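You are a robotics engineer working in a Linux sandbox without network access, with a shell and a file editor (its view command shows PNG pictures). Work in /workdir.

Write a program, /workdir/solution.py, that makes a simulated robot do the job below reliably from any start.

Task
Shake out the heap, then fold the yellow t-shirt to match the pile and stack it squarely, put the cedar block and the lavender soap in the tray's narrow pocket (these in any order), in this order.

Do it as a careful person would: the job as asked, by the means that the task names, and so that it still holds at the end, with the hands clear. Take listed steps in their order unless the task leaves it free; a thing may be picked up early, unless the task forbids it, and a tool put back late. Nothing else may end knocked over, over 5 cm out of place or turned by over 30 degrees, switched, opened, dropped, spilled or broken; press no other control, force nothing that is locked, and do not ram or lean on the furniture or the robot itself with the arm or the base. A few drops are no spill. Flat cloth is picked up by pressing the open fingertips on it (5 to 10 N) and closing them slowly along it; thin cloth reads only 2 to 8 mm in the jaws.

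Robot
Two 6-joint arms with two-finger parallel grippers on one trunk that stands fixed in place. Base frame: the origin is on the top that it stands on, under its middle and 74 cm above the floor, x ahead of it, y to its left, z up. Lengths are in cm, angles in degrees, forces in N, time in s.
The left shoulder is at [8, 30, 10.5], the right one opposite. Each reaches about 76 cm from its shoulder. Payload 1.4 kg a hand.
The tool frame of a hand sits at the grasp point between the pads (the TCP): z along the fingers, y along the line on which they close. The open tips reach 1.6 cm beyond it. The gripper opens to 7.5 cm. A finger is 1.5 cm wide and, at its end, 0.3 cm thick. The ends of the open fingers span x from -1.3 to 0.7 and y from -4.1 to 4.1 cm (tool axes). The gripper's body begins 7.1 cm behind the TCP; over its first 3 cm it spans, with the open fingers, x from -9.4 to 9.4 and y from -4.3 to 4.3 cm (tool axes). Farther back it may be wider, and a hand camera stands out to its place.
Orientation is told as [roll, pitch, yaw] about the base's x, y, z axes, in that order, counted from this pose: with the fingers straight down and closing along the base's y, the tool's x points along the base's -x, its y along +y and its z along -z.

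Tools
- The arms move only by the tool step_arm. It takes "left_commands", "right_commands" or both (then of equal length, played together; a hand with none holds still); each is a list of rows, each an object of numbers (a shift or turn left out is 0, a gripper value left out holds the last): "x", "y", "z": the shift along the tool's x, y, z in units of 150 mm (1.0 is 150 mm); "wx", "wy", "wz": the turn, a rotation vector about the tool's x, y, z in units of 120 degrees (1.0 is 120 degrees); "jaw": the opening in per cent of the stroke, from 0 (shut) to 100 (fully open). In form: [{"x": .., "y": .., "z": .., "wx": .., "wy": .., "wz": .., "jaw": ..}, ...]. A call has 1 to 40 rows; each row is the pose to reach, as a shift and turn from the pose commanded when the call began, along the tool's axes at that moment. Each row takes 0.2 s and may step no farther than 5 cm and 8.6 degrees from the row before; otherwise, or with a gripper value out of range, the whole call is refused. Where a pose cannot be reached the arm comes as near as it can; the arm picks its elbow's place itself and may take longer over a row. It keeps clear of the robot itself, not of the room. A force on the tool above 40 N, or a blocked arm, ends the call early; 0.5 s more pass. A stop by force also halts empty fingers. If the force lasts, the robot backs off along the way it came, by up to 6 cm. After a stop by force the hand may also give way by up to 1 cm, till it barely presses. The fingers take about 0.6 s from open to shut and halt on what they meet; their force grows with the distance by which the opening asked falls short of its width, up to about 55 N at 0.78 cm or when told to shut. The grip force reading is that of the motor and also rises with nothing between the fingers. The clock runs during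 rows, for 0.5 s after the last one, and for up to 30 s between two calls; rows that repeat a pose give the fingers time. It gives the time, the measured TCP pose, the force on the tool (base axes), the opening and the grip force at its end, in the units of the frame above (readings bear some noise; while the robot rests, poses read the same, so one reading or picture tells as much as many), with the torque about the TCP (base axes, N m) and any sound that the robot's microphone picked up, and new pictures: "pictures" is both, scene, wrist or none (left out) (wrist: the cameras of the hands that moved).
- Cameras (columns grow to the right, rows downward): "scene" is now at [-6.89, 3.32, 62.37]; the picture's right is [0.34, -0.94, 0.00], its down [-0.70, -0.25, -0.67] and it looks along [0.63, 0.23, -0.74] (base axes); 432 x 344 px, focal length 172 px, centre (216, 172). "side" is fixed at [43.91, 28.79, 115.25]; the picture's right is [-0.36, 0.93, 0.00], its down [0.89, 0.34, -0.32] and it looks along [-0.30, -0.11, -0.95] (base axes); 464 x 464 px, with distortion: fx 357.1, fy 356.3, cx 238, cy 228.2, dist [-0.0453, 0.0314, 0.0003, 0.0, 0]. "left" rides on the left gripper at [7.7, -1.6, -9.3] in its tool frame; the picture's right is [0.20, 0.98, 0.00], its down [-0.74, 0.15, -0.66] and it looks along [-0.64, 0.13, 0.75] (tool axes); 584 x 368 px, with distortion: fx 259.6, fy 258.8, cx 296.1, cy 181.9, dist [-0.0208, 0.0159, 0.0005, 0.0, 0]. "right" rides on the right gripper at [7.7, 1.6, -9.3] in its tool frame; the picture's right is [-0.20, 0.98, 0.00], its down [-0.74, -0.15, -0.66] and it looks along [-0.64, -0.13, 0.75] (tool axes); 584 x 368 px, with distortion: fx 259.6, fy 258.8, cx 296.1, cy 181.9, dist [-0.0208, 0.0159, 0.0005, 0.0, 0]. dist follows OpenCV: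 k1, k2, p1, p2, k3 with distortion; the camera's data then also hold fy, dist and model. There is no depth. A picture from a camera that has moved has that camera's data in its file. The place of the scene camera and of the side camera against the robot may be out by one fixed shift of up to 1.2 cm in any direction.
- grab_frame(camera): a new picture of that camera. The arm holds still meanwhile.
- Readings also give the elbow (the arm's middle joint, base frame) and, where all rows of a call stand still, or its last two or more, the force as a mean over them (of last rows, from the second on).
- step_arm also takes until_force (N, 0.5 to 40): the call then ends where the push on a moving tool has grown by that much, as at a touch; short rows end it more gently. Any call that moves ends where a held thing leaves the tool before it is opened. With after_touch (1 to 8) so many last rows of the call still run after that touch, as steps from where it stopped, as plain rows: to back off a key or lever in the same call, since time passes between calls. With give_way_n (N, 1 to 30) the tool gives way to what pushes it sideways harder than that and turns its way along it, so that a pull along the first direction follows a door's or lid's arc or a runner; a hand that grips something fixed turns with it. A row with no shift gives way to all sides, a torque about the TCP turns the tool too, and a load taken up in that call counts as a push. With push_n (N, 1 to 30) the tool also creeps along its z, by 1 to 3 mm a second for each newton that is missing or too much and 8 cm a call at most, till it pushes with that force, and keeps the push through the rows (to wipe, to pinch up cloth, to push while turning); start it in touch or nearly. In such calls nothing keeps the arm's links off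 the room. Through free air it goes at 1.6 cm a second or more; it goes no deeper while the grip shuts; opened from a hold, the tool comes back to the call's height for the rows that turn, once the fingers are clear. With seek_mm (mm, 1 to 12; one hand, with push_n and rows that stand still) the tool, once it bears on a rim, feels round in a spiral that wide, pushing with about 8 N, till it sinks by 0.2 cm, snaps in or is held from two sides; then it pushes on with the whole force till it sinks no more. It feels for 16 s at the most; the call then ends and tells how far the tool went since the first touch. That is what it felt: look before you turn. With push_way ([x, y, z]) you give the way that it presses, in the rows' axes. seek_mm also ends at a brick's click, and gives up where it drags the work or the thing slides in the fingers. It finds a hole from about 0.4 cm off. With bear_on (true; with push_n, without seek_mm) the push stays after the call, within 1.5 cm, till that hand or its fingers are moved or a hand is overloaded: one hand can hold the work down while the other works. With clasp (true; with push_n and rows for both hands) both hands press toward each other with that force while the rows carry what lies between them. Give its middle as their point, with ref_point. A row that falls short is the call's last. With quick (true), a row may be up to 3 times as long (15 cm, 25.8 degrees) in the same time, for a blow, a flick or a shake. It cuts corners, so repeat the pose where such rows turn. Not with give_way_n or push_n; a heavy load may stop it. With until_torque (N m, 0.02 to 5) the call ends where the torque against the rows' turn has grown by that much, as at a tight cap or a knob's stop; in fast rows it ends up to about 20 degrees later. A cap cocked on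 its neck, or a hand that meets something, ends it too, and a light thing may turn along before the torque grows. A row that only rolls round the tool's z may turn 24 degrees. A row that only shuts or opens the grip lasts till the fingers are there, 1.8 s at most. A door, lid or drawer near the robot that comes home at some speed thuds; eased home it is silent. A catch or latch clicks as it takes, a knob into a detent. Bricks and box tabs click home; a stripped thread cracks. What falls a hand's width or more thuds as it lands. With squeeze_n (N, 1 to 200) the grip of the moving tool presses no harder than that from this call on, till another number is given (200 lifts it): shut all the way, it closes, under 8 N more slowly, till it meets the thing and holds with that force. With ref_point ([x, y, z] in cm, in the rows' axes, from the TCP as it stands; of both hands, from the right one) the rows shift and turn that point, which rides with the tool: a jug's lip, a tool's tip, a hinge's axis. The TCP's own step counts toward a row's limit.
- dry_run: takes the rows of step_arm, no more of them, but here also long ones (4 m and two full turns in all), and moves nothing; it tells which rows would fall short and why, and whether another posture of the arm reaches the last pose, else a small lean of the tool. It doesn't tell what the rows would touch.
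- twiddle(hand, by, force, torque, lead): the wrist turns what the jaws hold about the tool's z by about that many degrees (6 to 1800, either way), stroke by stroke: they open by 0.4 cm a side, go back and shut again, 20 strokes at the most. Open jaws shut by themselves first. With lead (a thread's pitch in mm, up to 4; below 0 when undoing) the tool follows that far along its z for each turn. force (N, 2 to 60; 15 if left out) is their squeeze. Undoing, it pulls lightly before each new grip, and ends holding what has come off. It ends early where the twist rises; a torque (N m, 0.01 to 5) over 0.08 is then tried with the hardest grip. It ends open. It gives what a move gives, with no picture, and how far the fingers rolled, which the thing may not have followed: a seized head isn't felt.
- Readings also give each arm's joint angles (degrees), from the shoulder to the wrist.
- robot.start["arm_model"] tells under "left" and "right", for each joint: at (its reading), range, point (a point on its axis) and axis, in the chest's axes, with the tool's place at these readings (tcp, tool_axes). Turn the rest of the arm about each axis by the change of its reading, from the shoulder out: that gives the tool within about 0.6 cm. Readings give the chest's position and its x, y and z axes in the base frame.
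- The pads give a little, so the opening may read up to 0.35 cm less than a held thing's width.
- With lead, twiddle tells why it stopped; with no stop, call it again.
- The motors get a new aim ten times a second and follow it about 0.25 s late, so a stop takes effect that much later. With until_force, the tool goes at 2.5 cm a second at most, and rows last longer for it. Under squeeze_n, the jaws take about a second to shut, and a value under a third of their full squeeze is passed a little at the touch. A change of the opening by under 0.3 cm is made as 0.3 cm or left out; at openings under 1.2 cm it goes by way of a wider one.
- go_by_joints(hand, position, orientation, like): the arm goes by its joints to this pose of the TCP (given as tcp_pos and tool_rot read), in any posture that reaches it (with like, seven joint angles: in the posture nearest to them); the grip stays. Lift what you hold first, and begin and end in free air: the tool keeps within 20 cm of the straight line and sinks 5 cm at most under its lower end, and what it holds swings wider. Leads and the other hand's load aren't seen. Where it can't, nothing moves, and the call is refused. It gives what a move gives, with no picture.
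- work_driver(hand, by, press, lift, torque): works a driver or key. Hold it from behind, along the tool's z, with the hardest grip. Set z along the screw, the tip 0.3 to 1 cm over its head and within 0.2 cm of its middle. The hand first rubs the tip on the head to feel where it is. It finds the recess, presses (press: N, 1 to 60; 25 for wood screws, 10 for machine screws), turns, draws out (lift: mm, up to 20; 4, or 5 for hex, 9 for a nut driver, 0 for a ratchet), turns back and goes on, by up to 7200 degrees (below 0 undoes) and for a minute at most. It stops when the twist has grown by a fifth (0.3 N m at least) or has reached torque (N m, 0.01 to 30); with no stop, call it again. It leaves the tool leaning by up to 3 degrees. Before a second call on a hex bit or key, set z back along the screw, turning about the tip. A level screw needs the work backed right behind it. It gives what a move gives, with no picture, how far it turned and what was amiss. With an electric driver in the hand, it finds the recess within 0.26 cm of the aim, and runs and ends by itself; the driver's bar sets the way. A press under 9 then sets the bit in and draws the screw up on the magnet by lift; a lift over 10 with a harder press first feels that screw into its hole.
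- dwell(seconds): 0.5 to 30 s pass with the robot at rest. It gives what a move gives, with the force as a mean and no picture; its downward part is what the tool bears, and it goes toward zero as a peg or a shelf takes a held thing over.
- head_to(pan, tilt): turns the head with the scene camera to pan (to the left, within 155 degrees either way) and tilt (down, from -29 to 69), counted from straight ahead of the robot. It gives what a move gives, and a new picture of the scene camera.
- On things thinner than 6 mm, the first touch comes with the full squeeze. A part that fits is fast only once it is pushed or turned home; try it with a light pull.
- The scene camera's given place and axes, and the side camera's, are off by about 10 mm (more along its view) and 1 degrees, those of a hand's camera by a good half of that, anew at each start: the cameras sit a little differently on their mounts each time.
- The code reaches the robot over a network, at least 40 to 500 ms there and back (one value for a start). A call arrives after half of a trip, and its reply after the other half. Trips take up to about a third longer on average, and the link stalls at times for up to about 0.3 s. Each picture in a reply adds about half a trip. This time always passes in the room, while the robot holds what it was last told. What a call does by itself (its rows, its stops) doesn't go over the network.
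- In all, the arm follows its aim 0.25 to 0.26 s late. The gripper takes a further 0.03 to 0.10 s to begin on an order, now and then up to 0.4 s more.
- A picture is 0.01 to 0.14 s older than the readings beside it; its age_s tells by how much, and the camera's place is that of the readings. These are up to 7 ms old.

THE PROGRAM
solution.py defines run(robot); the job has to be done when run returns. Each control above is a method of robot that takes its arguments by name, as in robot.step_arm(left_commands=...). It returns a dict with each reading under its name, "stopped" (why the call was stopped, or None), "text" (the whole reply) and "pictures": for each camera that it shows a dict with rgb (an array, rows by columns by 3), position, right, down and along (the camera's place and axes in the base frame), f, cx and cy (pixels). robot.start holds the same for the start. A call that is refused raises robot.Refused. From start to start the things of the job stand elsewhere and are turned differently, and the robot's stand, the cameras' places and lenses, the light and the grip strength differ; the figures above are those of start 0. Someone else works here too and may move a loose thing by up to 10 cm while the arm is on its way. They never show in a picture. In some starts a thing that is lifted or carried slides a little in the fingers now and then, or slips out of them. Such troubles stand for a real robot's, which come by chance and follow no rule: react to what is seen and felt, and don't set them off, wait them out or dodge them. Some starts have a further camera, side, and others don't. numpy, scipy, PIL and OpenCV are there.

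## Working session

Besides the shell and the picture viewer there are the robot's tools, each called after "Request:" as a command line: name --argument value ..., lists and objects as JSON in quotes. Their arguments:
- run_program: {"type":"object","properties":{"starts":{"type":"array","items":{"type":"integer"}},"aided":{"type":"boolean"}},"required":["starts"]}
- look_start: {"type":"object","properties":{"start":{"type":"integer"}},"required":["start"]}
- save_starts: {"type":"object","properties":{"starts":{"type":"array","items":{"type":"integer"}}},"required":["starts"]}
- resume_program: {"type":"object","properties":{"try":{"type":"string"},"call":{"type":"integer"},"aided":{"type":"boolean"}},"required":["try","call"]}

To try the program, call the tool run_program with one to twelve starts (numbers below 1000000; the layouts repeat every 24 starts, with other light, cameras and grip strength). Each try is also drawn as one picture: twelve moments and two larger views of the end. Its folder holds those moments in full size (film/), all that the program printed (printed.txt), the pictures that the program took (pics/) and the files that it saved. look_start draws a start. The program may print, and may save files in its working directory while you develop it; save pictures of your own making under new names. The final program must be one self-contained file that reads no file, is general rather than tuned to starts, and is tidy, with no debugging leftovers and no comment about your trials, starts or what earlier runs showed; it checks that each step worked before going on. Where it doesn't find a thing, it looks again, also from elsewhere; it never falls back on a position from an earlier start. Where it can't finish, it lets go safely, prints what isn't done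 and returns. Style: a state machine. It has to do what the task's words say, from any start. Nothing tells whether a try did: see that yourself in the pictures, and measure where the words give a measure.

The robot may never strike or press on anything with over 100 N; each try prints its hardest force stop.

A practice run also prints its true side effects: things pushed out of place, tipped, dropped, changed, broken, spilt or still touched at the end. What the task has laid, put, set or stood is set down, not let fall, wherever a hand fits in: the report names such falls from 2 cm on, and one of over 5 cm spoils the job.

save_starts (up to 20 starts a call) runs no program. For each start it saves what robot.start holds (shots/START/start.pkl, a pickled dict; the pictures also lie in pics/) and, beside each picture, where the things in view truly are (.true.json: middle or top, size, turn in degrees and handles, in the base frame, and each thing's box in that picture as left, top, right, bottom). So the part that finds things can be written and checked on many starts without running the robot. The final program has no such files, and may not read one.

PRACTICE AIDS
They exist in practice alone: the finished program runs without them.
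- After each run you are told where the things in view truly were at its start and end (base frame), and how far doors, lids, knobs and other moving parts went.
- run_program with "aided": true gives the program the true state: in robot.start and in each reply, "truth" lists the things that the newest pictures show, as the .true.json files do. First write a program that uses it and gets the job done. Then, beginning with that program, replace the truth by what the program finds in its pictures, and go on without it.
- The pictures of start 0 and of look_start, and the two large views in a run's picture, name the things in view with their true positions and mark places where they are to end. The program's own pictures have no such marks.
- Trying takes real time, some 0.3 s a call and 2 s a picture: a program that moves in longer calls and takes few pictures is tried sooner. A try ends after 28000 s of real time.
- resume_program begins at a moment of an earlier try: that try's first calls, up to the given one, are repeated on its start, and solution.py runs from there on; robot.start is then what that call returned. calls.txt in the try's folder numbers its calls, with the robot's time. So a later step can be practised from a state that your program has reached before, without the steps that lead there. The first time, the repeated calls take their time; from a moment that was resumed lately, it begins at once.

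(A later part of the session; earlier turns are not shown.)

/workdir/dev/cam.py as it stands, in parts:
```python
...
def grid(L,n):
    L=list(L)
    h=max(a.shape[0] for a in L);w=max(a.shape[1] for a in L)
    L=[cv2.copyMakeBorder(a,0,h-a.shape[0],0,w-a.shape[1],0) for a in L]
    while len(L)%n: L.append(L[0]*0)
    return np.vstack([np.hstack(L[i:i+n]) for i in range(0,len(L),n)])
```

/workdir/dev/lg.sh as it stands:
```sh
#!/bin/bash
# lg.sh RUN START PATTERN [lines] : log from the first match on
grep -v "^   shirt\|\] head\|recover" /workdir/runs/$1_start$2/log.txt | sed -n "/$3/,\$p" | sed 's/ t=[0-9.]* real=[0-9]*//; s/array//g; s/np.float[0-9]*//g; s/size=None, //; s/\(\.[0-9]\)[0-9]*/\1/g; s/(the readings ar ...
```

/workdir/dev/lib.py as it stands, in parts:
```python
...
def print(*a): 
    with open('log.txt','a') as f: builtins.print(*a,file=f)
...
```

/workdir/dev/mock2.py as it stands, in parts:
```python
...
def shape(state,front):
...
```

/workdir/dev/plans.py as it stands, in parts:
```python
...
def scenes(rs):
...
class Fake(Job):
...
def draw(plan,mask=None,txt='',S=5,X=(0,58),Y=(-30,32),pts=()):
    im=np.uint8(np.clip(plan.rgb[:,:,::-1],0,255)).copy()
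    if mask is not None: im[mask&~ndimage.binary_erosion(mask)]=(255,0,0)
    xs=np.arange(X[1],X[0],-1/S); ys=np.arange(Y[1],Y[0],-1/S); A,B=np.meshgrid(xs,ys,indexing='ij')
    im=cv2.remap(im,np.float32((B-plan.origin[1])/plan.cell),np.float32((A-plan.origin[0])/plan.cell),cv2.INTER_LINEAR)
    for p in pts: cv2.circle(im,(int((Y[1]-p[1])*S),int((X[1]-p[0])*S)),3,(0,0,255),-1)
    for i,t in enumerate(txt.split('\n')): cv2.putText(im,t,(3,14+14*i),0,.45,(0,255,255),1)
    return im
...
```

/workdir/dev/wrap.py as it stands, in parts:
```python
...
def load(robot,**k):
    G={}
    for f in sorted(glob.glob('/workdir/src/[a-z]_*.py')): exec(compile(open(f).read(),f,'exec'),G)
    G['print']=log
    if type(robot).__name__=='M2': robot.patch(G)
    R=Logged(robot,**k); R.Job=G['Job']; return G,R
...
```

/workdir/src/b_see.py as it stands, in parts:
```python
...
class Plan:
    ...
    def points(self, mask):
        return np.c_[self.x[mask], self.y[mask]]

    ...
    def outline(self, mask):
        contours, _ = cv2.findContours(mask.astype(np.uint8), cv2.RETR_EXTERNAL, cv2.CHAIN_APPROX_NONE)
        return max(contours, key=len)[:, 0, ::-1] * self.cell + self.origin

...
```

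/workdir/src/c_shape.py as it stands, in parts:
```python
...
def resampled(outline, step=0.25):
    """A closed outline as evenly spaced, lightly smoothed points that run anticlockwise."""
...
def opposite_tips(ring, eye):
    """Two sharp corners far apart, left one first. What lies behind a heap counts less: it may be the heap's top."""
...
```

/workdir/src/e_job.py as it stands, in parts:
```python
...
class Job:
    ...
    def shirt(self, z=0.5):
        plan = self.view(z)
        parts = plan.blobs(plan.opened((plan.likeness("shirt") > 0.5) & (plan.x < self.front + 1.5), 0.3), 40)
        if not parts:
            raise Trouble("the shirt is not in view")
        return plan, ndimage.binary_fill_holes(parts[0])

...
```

View /workdir/out/a.png

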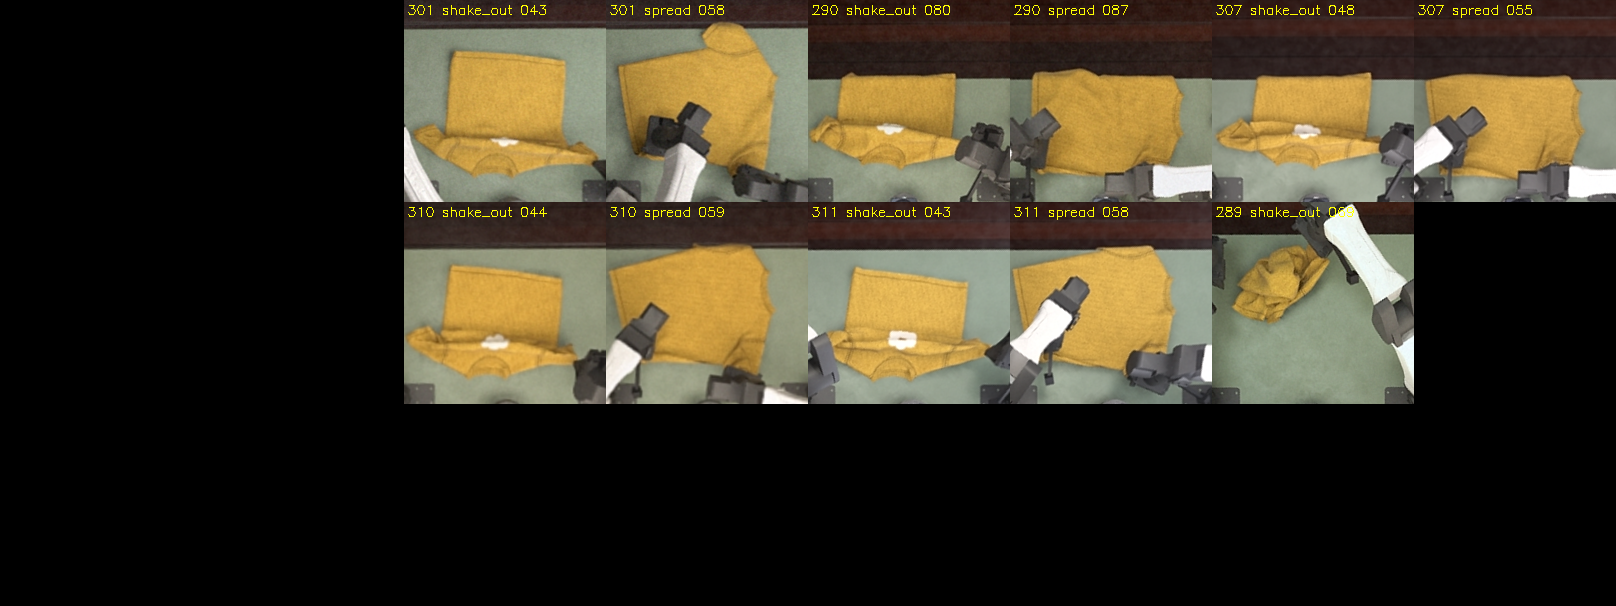

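```bash
cd /workdir/dev; S=7 N=4 X=6,54 Y=-28,30 python3 states.py 040 spread,fold_near,draw_in,fold_far 311 310 290 307
```

```text
(no output)
```

View /workdir/out/a.png

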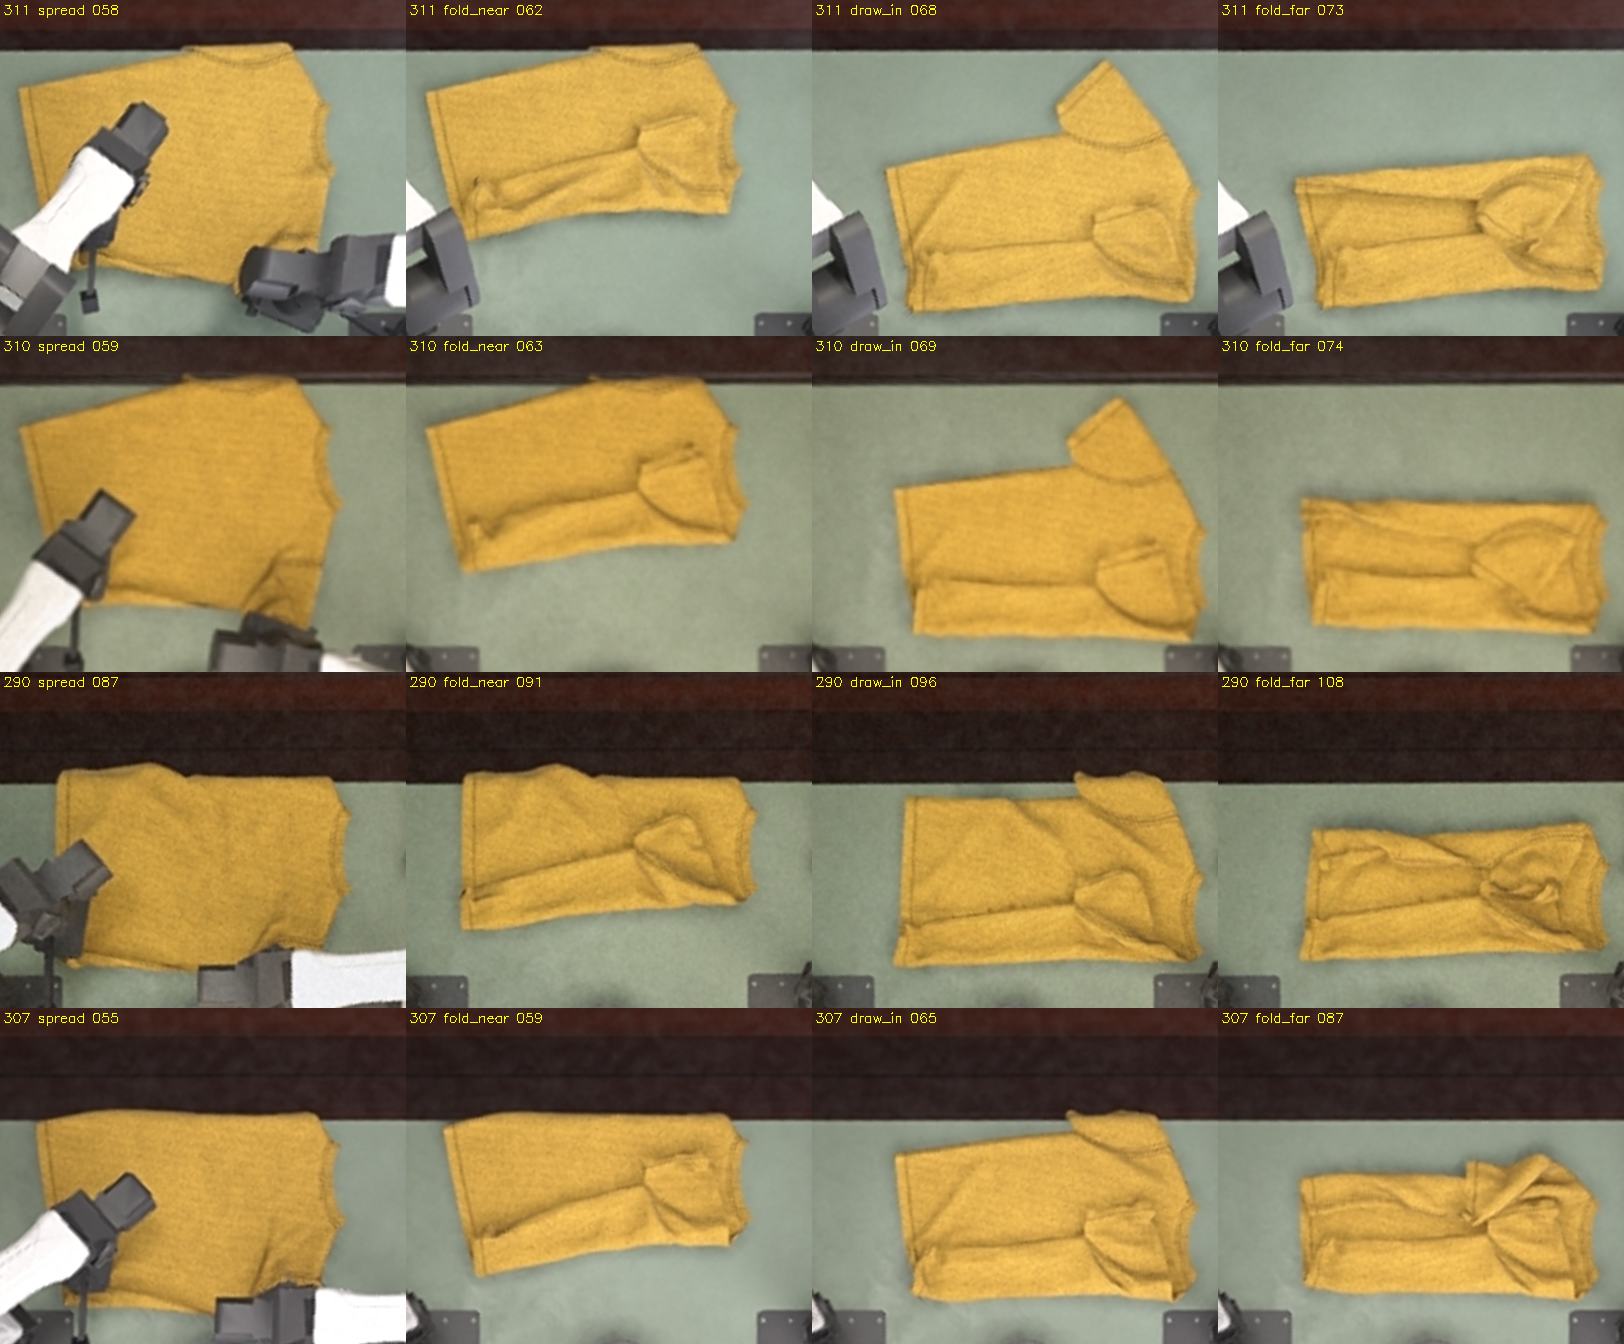

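```bash
cd /workdir/dev; cat > t_pull.py <<'EOF'
from plans import *
L=[]
for s in (291,294,315,316,325,326):
    j=Fake('040_%d'%s); idx=[i for i,(st,f,l) in enumerate(j.P) if st.startswith('clear_area') or st.startswith('recover') or st.startswith('shake')]
    names=[j.P[i][0] for i in idx]; print(s,names[-7:])
    k=max(i for i in idx if j.P[i][0]=='clear_area')
    for i in (k,k+1,k+2):
        j.pic=load(j.P[i][1]); plan,mask=j.shirt(); ring=resampled(plan.outline(mask)); tips=opposite_tips(ring,plan.eye)
        oc=np.array(eval(j.P[i][2])[0])[:,:2]
        if i==k: m=plan.points(mask).mean(0)+(0,-3)
        im=draw(plan,mask,'%d %s'%(s,oc[2]),6,(m[0]-20,m[0]+20),(m[1]-21,m[1]+21),[t[0] for t in tips])
        for p in oc[2:]: cv2.circle(im,(int((m[1]+21-p[1])*6),int((m[0]+20-p[0])*6)),3,(255,255,0),1)
        L.append(im)
cv2.imwrite('/workdir/out/a.png',grid(L,6))
EOF
python3 t_pull.py
```

```text
291 ['recover/retreat', 'recover/retreat', 'recover/retreat', 'recover/retreat', 'recover/retreat', 'recover/retreat']Traceback (most recent call last):
  File "/workdir/dev/t_pull.py", line 6, in <module>
    k=max(i for i in idx if j.P[i][0]=='clear_area')
ValueError: max() iterable argument is empty
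```

View /workdir/out/a.png

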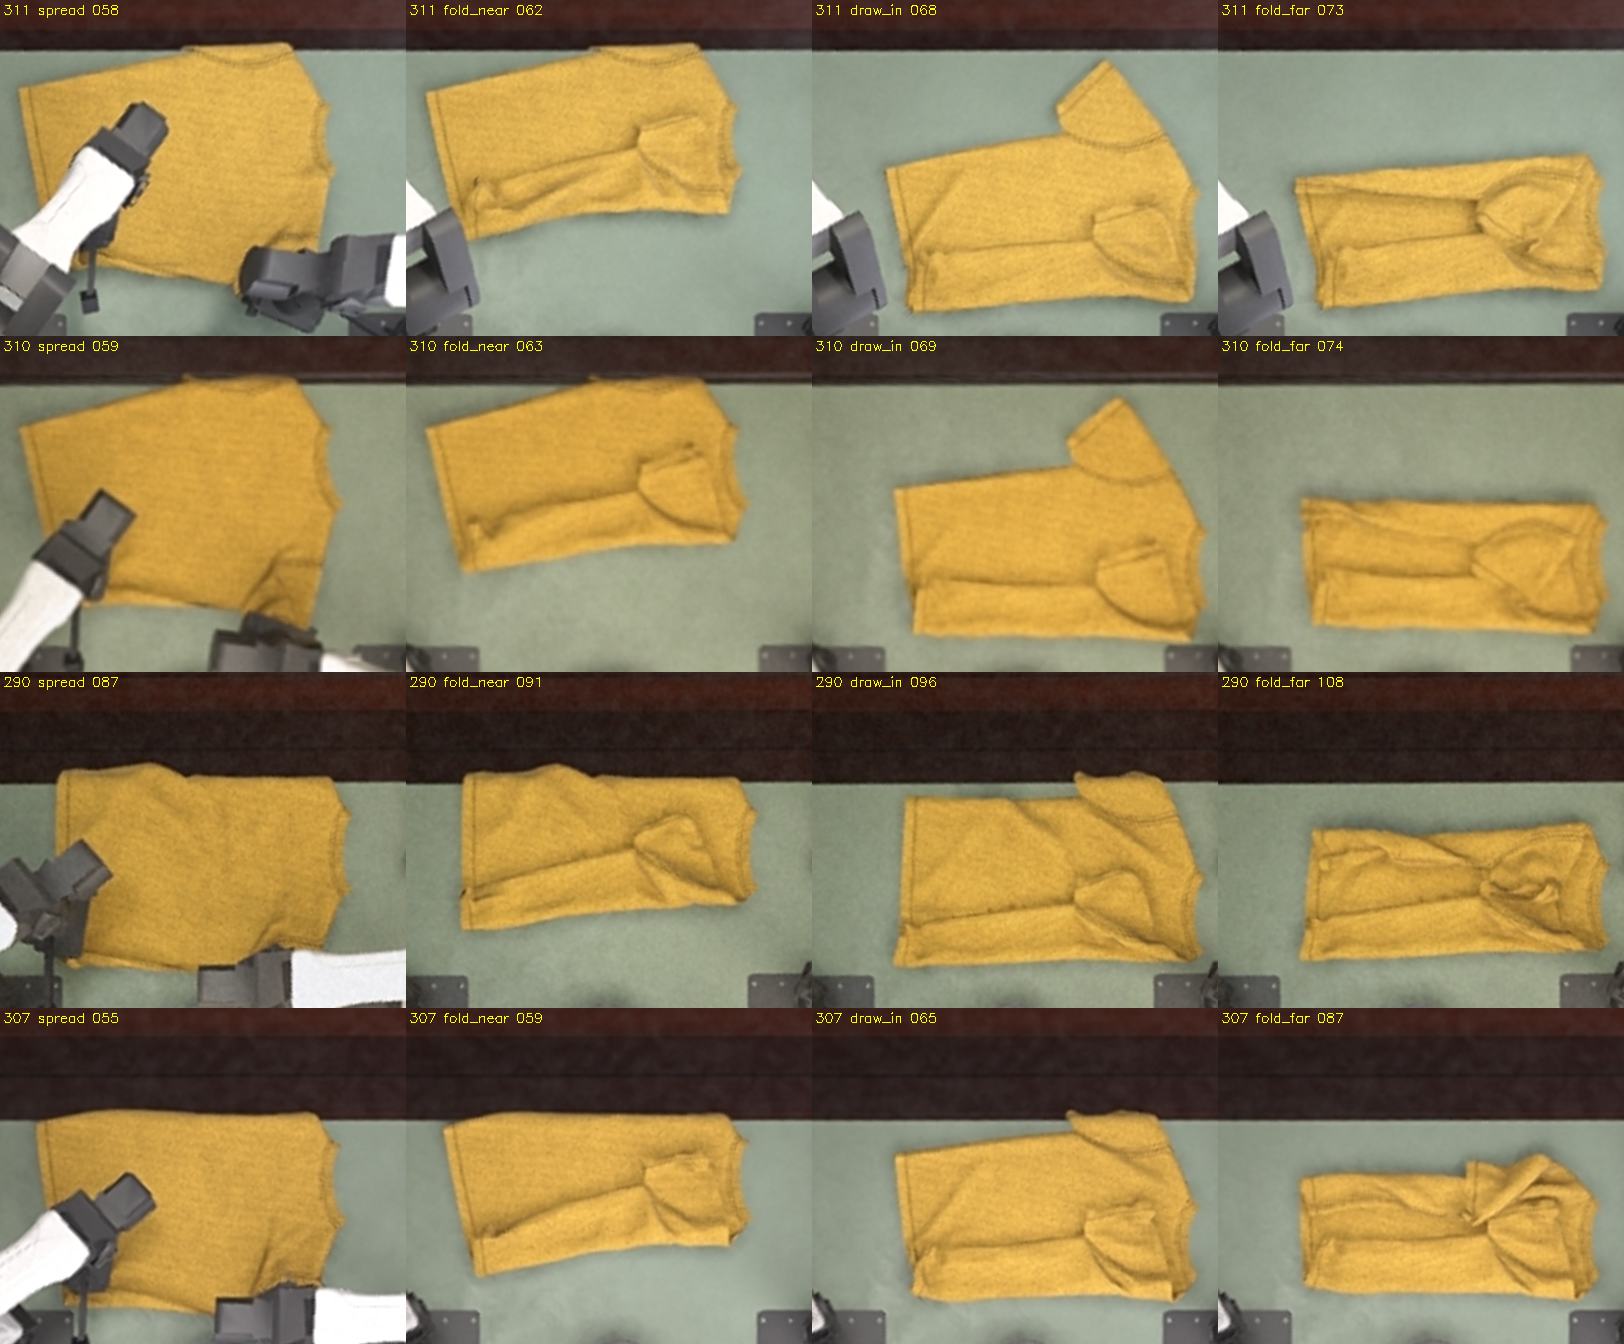

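```bash
cd /workdir/dev; cat > t_pull.py <<'EOF'
from plans import *
L=[]
for s in (291,294,315,316,325,326):
    j=Fake('040_%d'%s); S=scenes('040_%d'%s)[0]; last=None; n=0
    for f in S[1:]:
        j.pic=load(f)
        if abs(j.pic['along'][1])>0.1: continue
        try: plan,mask=j.shirt()
        except Trouble: continue
        P=plan.points(mask)
        if last is None: m=P.mean(0)+(0,-3)
        elif (mask^last).sum()<0.2*mask.sum(): continue
        last=mask; tips=opposite_tips(resampled(plan.outline(mask)),plan.eye)
        L.append(draw(plan,mask,'%d %s\n%s'%(s,f[-13:-10],tips[0][0].round(1)),6,(m[0]-20,m[0]+20),(m[1]-21,m[1]+21),[t[0] for t in tips])); n+=1
        if n==3: break
cv2.imwrite('/workdir/out/a.png',grid(L,6))
EOF
rm ../out/a.png; python3 t_pull.py
```

```text
(no output)
```

View /workdir/out/a.png

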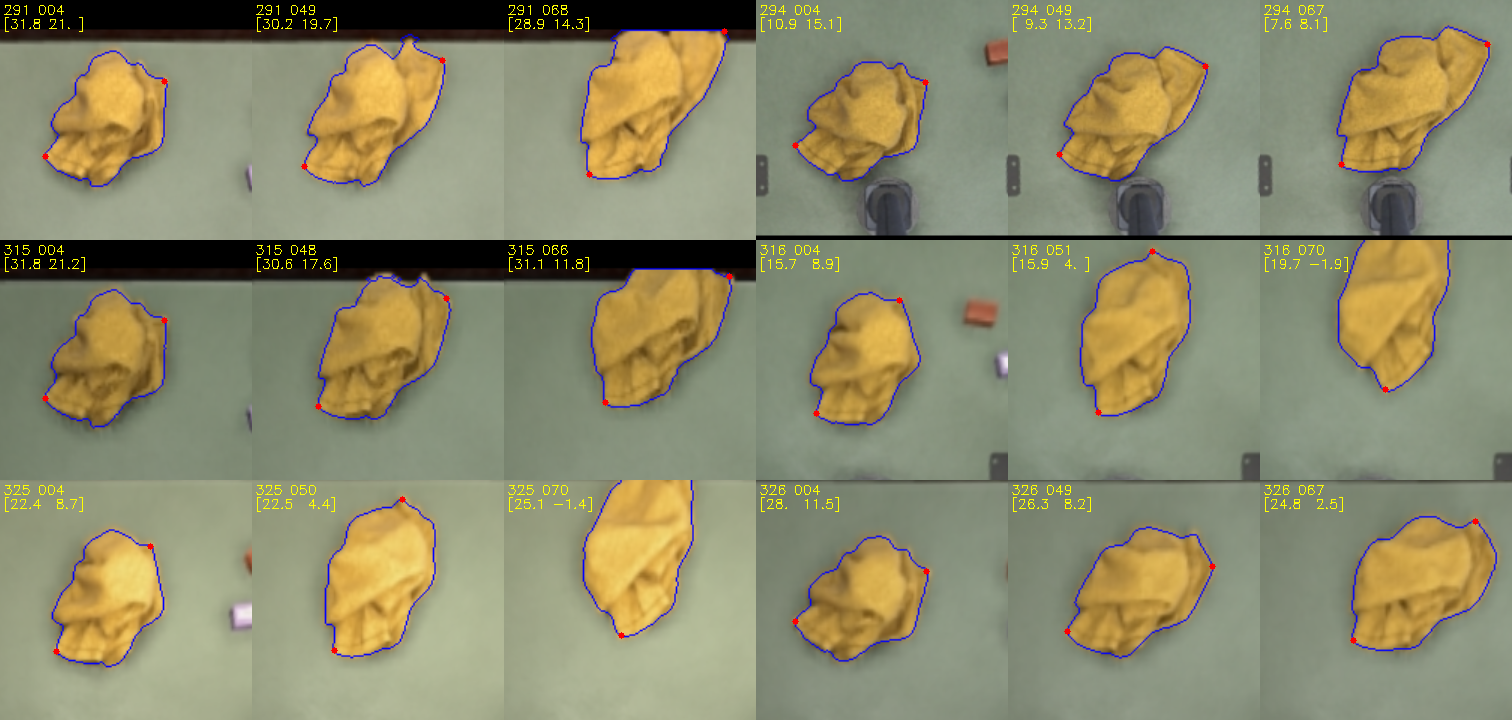

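```bash
cd /workdir/dev; grep -v "dry\|shirt\|head\|recover\|gap " ../runs/040_start326/log.txt | grep -A3 "take soap" | sed 's/ t=[0-9.]* real=[0-9]*//' | cut -c1-220; grep -c dry ../runs/040_start326/log.txt; echo;  W=200 ./lg.sh 040 291 'take block.*' 40 | grep -v "dry\|gap\|shake\|clear" | tail -22; grep laid ../runs/040_start{294,289}/log.txt | cut -c1-250
```

```text
take soap [ 27.  -27.1] 84 [84.  0.  0.]
[23] step clear_area/take | r [27.4,-27.0,2.0] [0,0,86] F[0,0,1] o3.35 g31
[25] step clear_area/put/bring | r [24.7,-35.0,2.0] [0,0,3] F[1,1,2] o3.35 g31
[26] step clear_area/put/let_go/aside | r [23.9,-41.9,14.9] [0,0,2] F[-2,1,-1] o5.36 g0
--
take soap [ 24.7 -35. ] 6 [6. 0. 0.]
[112] step hand_over/take | r [24.7,-35.0,1.9] [0,0,8] F[2,-1,0] o0.0 g32
hand_over: the fingers missed the soap
take soap [ 16.8 -31. ] 4 [ 94. -15.   0.]
[128] step hand_over/take STOP:stopped in row 7 (right hand): the arm was blocked (arm near the robot's body); the commanded pose is now the measured one | r [17.3,-30.8,10.8] [0,14,94] F[-1,1,-1] o7.5 g0
hand_over: the fingers missed the soap
take soap [ 16.8 -31. ] 4 [-56. -15.   0.]
[177] step hand_over/take | r [16.6,-31.0,2.0] [0,15,-53] F[0,0,3] o6.43 g32
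hand_over: the fingers missed the soap
take soap [ 16.8 -30.9] 4 [-56. -15.   0.]
[227] step hand_over/take | r [16.6,-30.9,1.9] [0,14,-53] F[2,0,3] o6.43 g32
hand_over: the fingers missed the soap
[235] step finish/find_tray/far_view | l [26.9,-9.0,16.4] [-8,-12,-30] F[-2,4,-4] o7.5 g0
82

take block [ 38.5 -17.4] 88 [88. 0. 0.]
take soap [ 28.5 -15.5] 100 [-80. 0. 0.]
take block [ 37.9 -32.3] 8 [8. 0. 0.]
[91] step hand_over/take | r [38.0,-32.3,2.2] [0,0,10] F[-3,-1,0] o3.1 g32
[93] step hand_over/put/bring | r [27.9,4.5,3.9] [0,0,91] F[2,4,9] o3.0 g28
[94] step hand_over/put/let_go/aside | r [23.3,-42.9,15.2] [-1,0,1] F[-3,2,-2] o5.0 g0
[96] step stow/find_tray/far_view | l [27.2,-9.0,16.6] [-7,-13,-33] F[-3,4,-2] o2.5 g0
tray None Box(middle=([27.3, 63.2]), yaw=(2.5), contrast=(0.1))
[99] step stow/aside | l [23.8,41.3,14.4] [0,0,-3] F[-1,-1,-1] o2.5 g0
take block [28.3 3.3] 64 [-26. 15. 0.]
[104] step stow/take | l [29.3,3.9,2.0] [0,-16,-30] F[1,0,2] o0.3 g33
stow: the fingers missed the block
[115] step stow/find_tray/far_view | l [28.2,-9.0,16.6] [-7,-12,-33] F[-2,2,-1] o2.8 g0
tray [27.3 63.2 2.5 ] Box(middle=([27.2, 63.1]), yaw=(2.0), contrast=(0.1))
[118] step stow/aside | l [24.0,41.4,15.1] [1,0,-3] F[-3,-1,-2] o2.8 g0
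take block [25.3 3. ] 102 [12. 15. 0.]
[123] step stow/take | l [26.2,6.4,2.9] [5,-17,7] F[1,5,10] o5.0 g30
../runs/040_start294/log.txt:laid [ 7.86249679 62.24380581] [(np.float64(1.2637994192594522), array([ 8.14906769, 62.48108464]), 90)]
../runs/040_start294/log.txt:laid [ 7.89340507 54.74320285] [(np.float64(1.0459881336826362), array([ 9.34823697, 54.96151119]), 80)]
../runs/040_start289/log.txt:laid [15.84061428 66.46450755] [(np.float64(1.34321045994504), array([15.93990042, 66.86067402]), 88)]
../runs/040_start289/log.txt:laid [15.84249804 58.80850512] [(np.float64(1.839055014420393), array([16.76359286, 59.31833566]), 84)]
```

```bash
cd /workdir/dev; for s in 294 289; do grep -v "dry\|shirt\|head\|recover\|gap \|aside\|tray" ../runs/040_start$s/log.txt | grep -A4 "take soap" | sed 's/ t=[0-9.]* real=[0-9]*//' | cut -c1-150 | grep -v "^--\|shake"; echo; done; python3 - <<'EOF'
import glob
from cam import *
L=[]
for s in (294,289):
    F=sorted(glob.glob(f'/workdir/runs/040_start{s}/pics/*_left.png')); L.append(cv2.imread(F[-1]))
cv2.imwrite('/workdir/out/a.png',grid(L,2))
EOF
```

```text
take soap [ 18.2 -24.2] 86 [86.  0.  0.]
[23] step clear_area/take | r [18.4,-24.1,1.8] [0,0,87] F[1,1,2] o3.34 g30
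[25] step clear_area/put/bring | r [24.6,-35.1,2.1] [0,0,2] F[-1,0,1] o3.34 g30
[27] step clear_area | r [24.2,-42.3,14.8] [0,0,1] F[-2,2,-2] o5.34 g0
take soap [ 24.7 -35.1] 2 [2. 0. 0.]
[117] step hand_over/take | r [24.9,-35.3,2.0] [0,0,3] F[0,-1,4] o3.32 g31
[119] step hand_over/put/bring | r [28.3,4.0,3.2] [-1,-1,91] F[2,2,5] o3.32 g31
take soap [29.5  4.3] 100 [10. 15.  0.]
[130] step stow/take | l [29.6,4.5,2.3] [-1,-15,9] F[0,0,1] o5.64 g33
[131] step stow/bring | l [8.7,54.0,11.0] [-1,-15,0] F[1,-3,-2] o5.64 g33
[132] step stow/bring | l [8.6,54.7,3.3] [1,-15,-1] F[0,0,9] o5.6 g31
[133] step stow | l [8.7,54.4,11.5] [-1,-15,0] F[0,0,-3] o7.1 g0

take soap [ 26.6 -16.5] 68 [68.  0.  0.]
[23] step clear_area/take | r [26.7,-17.3,1.9] [0,0,65] F[0,1,2] o3.37 g30
[25] step clear_area/put/bring STOP:stopped in row 5 (right hand): the held thing left the tool; the commanded pose is now the measured one | r [26.2,
clear_area: a thing slipped from the right hand
take soap [ 26.5 -17.8] 66 [66.  0.  0.]
[36] step clear_area/take | r [26.4,-18.5,2.0] [0,0,63] F[-1,0,0] o0.0 g39
clear_area: the fingers missed the soap
take soap [ 24.6 -15. ] 66 [66.  0.  0.]
[46] step clear_area/take | r [24.7,-15.9,2.0] [0,0,63] F[0,-1,3] o1.91 g33
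[48] step clear_area/put/bring | r [24.7,-32.6,2.1] [0,0,-2] F[1,1,0] o1.91 g32
[50] step clear_area | r [24.1,-41.4,14.5] [0,0,-3] F[-2,2,-2] o3.93 g0
take soap [ 25.2 -33.1] 174 [-6.  0.  0.]
[132] step hand_over/take | r [25.4,-33.1,2.0] [0,0,-9] F[0,0,2] o1.91 g33
[134] step hand_over/put/bring | r [28.4,3.0,2.7] [0,-1,87] F[0,0,1] o1.91 g33
take soap [28.5  3.4] 88 [-2. 15.  0.]
[145] step stow/take | l [28.4,3.5,2.1] [-1,-15,0] F[-1,2,1] o5.51 g34
[146] step stow/bring | l [16.2,58.4,6.9] [0,-15,3] F[-1,-2,-2] o5.51 g34
[147] step stow/bring | l [16.3,58.8,2.8] [0,-15,3] F[0,0,6] o5.51 g34
[148] step stow | l [16.3,58.4,11.4] [-1,-14,3] F[0,0,-2] o7.03 g0
```

View /workdir/out/a.png

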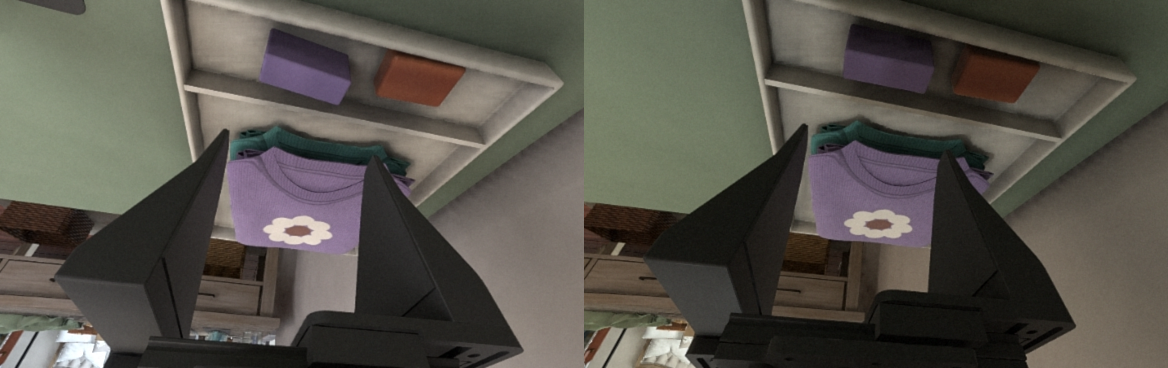

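```bash
cd /workdir/dev; rm -f ../out/a.png; python3 final.py 038 28 31 34 35 39 42 44 27 37 | cut -c1-70; grep -h "^square\|^mid\|^fold \|^near" ../runs/038_start{28,31,34,35,39,42,44}/log.txt | sed 's/array//g; s/\(\.[0-9]\)[0-9]*/\1/g; s/  */ /g' | cut -c1-170
```

```text
28 collar+0.6 fold+0.1 R-0.5 L+0.6 23.6x19.0 f0.95 tray [23.8 59.3] -1
31 collar+1.3 fold+0.3 R-0.2 L+2.1 24.5x20.7 f0.89 tray [26.8 58.2] -2
34 collar+0.7 fold-0.4 R+0.2 L+0.9 23.2x20.1 f0.94 tray [27.9 56.4] -4
35 collar+1.2 fold+0.5 R-0.3 L+1.3 24.6x19.9 f0.88 tray [30.9 53.5] -0
39 collar+0.5 fold-0.6 R-0.1 L+1.9 22.8x20.7 f0.93 tray [24.6 57.6] -3
42 collar+0.3 fold-0.3 R-1.1 L+1.4 22.9x19.2 f0.90 tray [27.  58.2] -1
44 collar-0.9 fold+0.2 R+0.7 L+0.3 22.2x19.9 f0.94 tray [26.5 59.2] -1
27 collar+1.0 fold+0.5 R-3.4 L+3.6 24.4x19.1 f0.90 tray [30.6 65.4] -0
37  tray [31.3 51.6] -0.5 was [30.5, 53.0] 0.0
mid [24.1 57.7 -0.5 ] [ 28.5 19.3 -93. ] [3.1 0.5]
fold [35.8 -3.6] [20.0 -2.8] -4.8 21.8
near [ 27.5 -4.1 -93. ] [27.9 -7.3]
fold [35.3 -2.4] [20.1 -1.6] -3.0 20.3
square [-11.8 11.7] [-9.2 10. ] [([-9.1, 9.7]), ([-8.7, 10. ]), ([-8.9, 9.6])] [([-11.6, 10.9]), ([-11.4, 11.2]), ([-11.4, 12. ])]
mid [25.4 57.6 0. ] [ 28.8 19.9 -93.5 ] [3.4 0.4 ]
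fold [35.8 -3.3] [18.0 -3.5] -0.6 21.5
near [ 27.9 -4.1 -91. ] [28.2 -7.6]
fold [37.2 -3.0 ] [18.9 -2.2] -3.7 20.2
near [ 27.9 -4.1 -91. ] [28.2 -7.6]
fold [35.4 -2.3 ] [17.9 -1.5] -1.0 20.5
square [-12.5 11.6] [-9.7 11.4] [([-7.2, 11.3]), ([-9.6, 11.2]), ([-9.9, 11.6])] [([-12.4, 10.5]), ([-11.6, 10.4]), ([-11.6, 11.6])]
mid [25.4 57.5 0. ] [ 28.4 18.7 -92.5 ] [3.2 0.6]
fold [35.6 -5.2] [19.8 -4.4] -3.6 22.8
mid [25.4 57.5 0. ] [ 28.4 18.7 -92.5 ] [3.2 0.6 ]
fold [34.6 -4.7] [20.1 -3.7] -2.3 23.0
near [ 27.7 -3.7 -91.5 ] [28.2 -7.0]
fold [35.8 -1.4] [20.9 -0.6 ] -5.8 21.3
square [-11.7 11.3] [-10.3 10.2] [([-9. , 10.1]), ([-10.3, 10.2]), ([-9.9, 9.6])] [([-12. , 11.2]), ([-11.5, 10.8]), ([-11.1, 11.6])]
mid [30.6 53.6 0.5 ] [ 28.1 20.5 -92.5 ] [3.3 0.7]
fold [37.0 -2.7] [18.2 -2.7] -0.9 23.2
near [ 27.6 -4.3 -92.5 ] [28.2 -7.7]
fold [36.4 -3.7] [18.3 -3.0] -5.1 21.4
square [-12.9 11.9] [-9.9 10.8] [([-9.5, 10.8]), ([-9.8, 10.8]), ([-10.2, 9.8])] [([-13.5, 10.2]), ([-11.4, 11. ]), ([-11.4, 12.1])]
mid [24.4 57.7 0. ] [ 28.5 20.0 -94. ] [3.2 0.6]
fold [35.0 -3.4] [19.0 -2.4] -1.0 22.5
near [ 27.7 -3.8 -91.5 ] [28.2 -7.1]
fold [36.4 -2.7] [20.6 -2.2] -4.5 20.6
square [-11.5 11.4] [-9.7 11.1] [([-9.1, 11.2]), ([-9.7, 11.1]), ([-9.5, 10.5])] [([-11.6, 10.6]), ([-11.5, 10.8]), ([-10.9, 11.6])]
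mid [25.5 58.5 0.5 ] [ 28.3 18.7 -92. ] [3.2 0.4]
fold [34.9 -4.4] [19.7 -4.4] -3.4 21.2
near [ 27.5 -3.9 -91.5 ] [27.9 -7.2]
fold [35.0 -0.9] [20.6 -0.9 ] -2.7 21.2
square [-11.4 11.8] [-8.6 11.2] [([-7.8, 11. ]), ([-8.3, 11.1]), ([-8.8, 10.2])] [([-11.6, 10.4]), ([-11.2, 10.8]), ([-11.1, 11.9])]
mid [25.5 58.0 0.5 ] [ 28.4 17.9 -92. ] [3.3 0.6]
fold [35.0 -5.6] [18.9 -5.4] -1.6e-14 21.2
near [ 27.6 -4.7 -93. ] [28.0 -8.1]
fold [35.4 -1.6] [20.1 -0.6] -4.5 20.9
square [-10.3 11.9] [-11.2 10. ] [([-10.1, 10. ]), ([-11.3, 9.8]), ([-9.9, 10.2])] [([-10.7, 12.1]), ([-9.7, 11.3]), ([-10.3, 11.9])]
```

View /workdir/out/a.png

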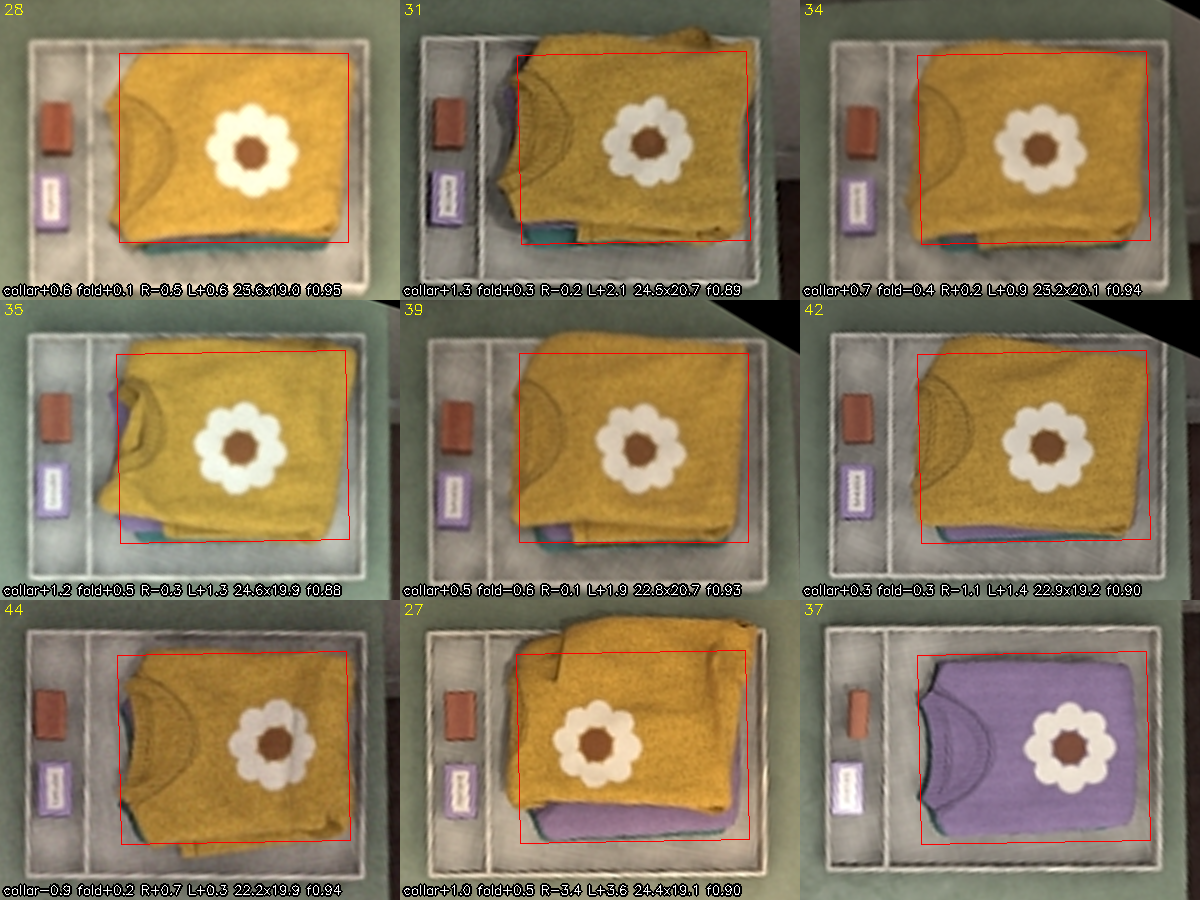

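```bash
cd /workdir/dev; rm -f ../out/a.png; Z=1.5 S=7 N=5 X=12,44 Y=-30,20 python3 states.py 038 draw_out 28 34 39 42 44; cp ../out/a.png ../out/b.png;  Z=1.5 S=10 N=5 X=14,42 Y=-30,5 python3 states.py 038 fold_half 28 34 39 42 44; cp ../out/a.png ../out/c.png;  Z=6 S=10 N=5 X=14,42 Y=-27,8 python3 states.py 038 shift_tray 28 34 39 42 44; python3 -c "
import cv2,numpy as np
L=[cv2.imread('../out/%s.png'%n) for n in 'bca'];w=max(a.shape[1] for a in L)
cv2.imwrite('../out/a.png',np.vstack([cv2.copyMakeBorder(x,0,0,0,w-x.shape[1],0) for x in L]))"; grep -h "^half" ../runs/038_start{28,34,39,42,44}/log.txt | sed 's/array//g; s/\(\.[0-9]\)[0-9]*/\1/g; s/  */ /g'
```

```text
half -24.5 17.1 0.1 {'left': ([34.9, 15.1]), 'right': ([20.0, 16.1])} {'left': ([ 34.4, -17.7]), 'right': ([ 19.4, -18.0])}
half -27.2 15.3 -0.4 {'left': ([34.9, 15.6]), 'right': ([19.7, 13.8])} {'left': ([ 35.0, -21.1]), 'right': ([ 19.7, -19.8 ])}
half -25.9 16.0 0.0 {'left': ([34.4, 15.6]), 'right': ([18.7, 14.6])} {'left': ([ 34.7, -18.9]), 'right': ([ 19.0, -18.1])}
half -26.2 15.9 0.0 {'left': ([34.2 , 14.8]), 'right': ([20.2, 14.6])} {'left': ([ 34.1, -19.6 ]), 'right': ([ 20.1, -19.2])}
half -27.1 15.4 -0.5 {'left': ([35.2, 14.6]), 'right': ([20.0, 13.6])} {'left': ([ 34.6, -20.9 ]), 'right': ([ 19.3, -19.9])}
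```

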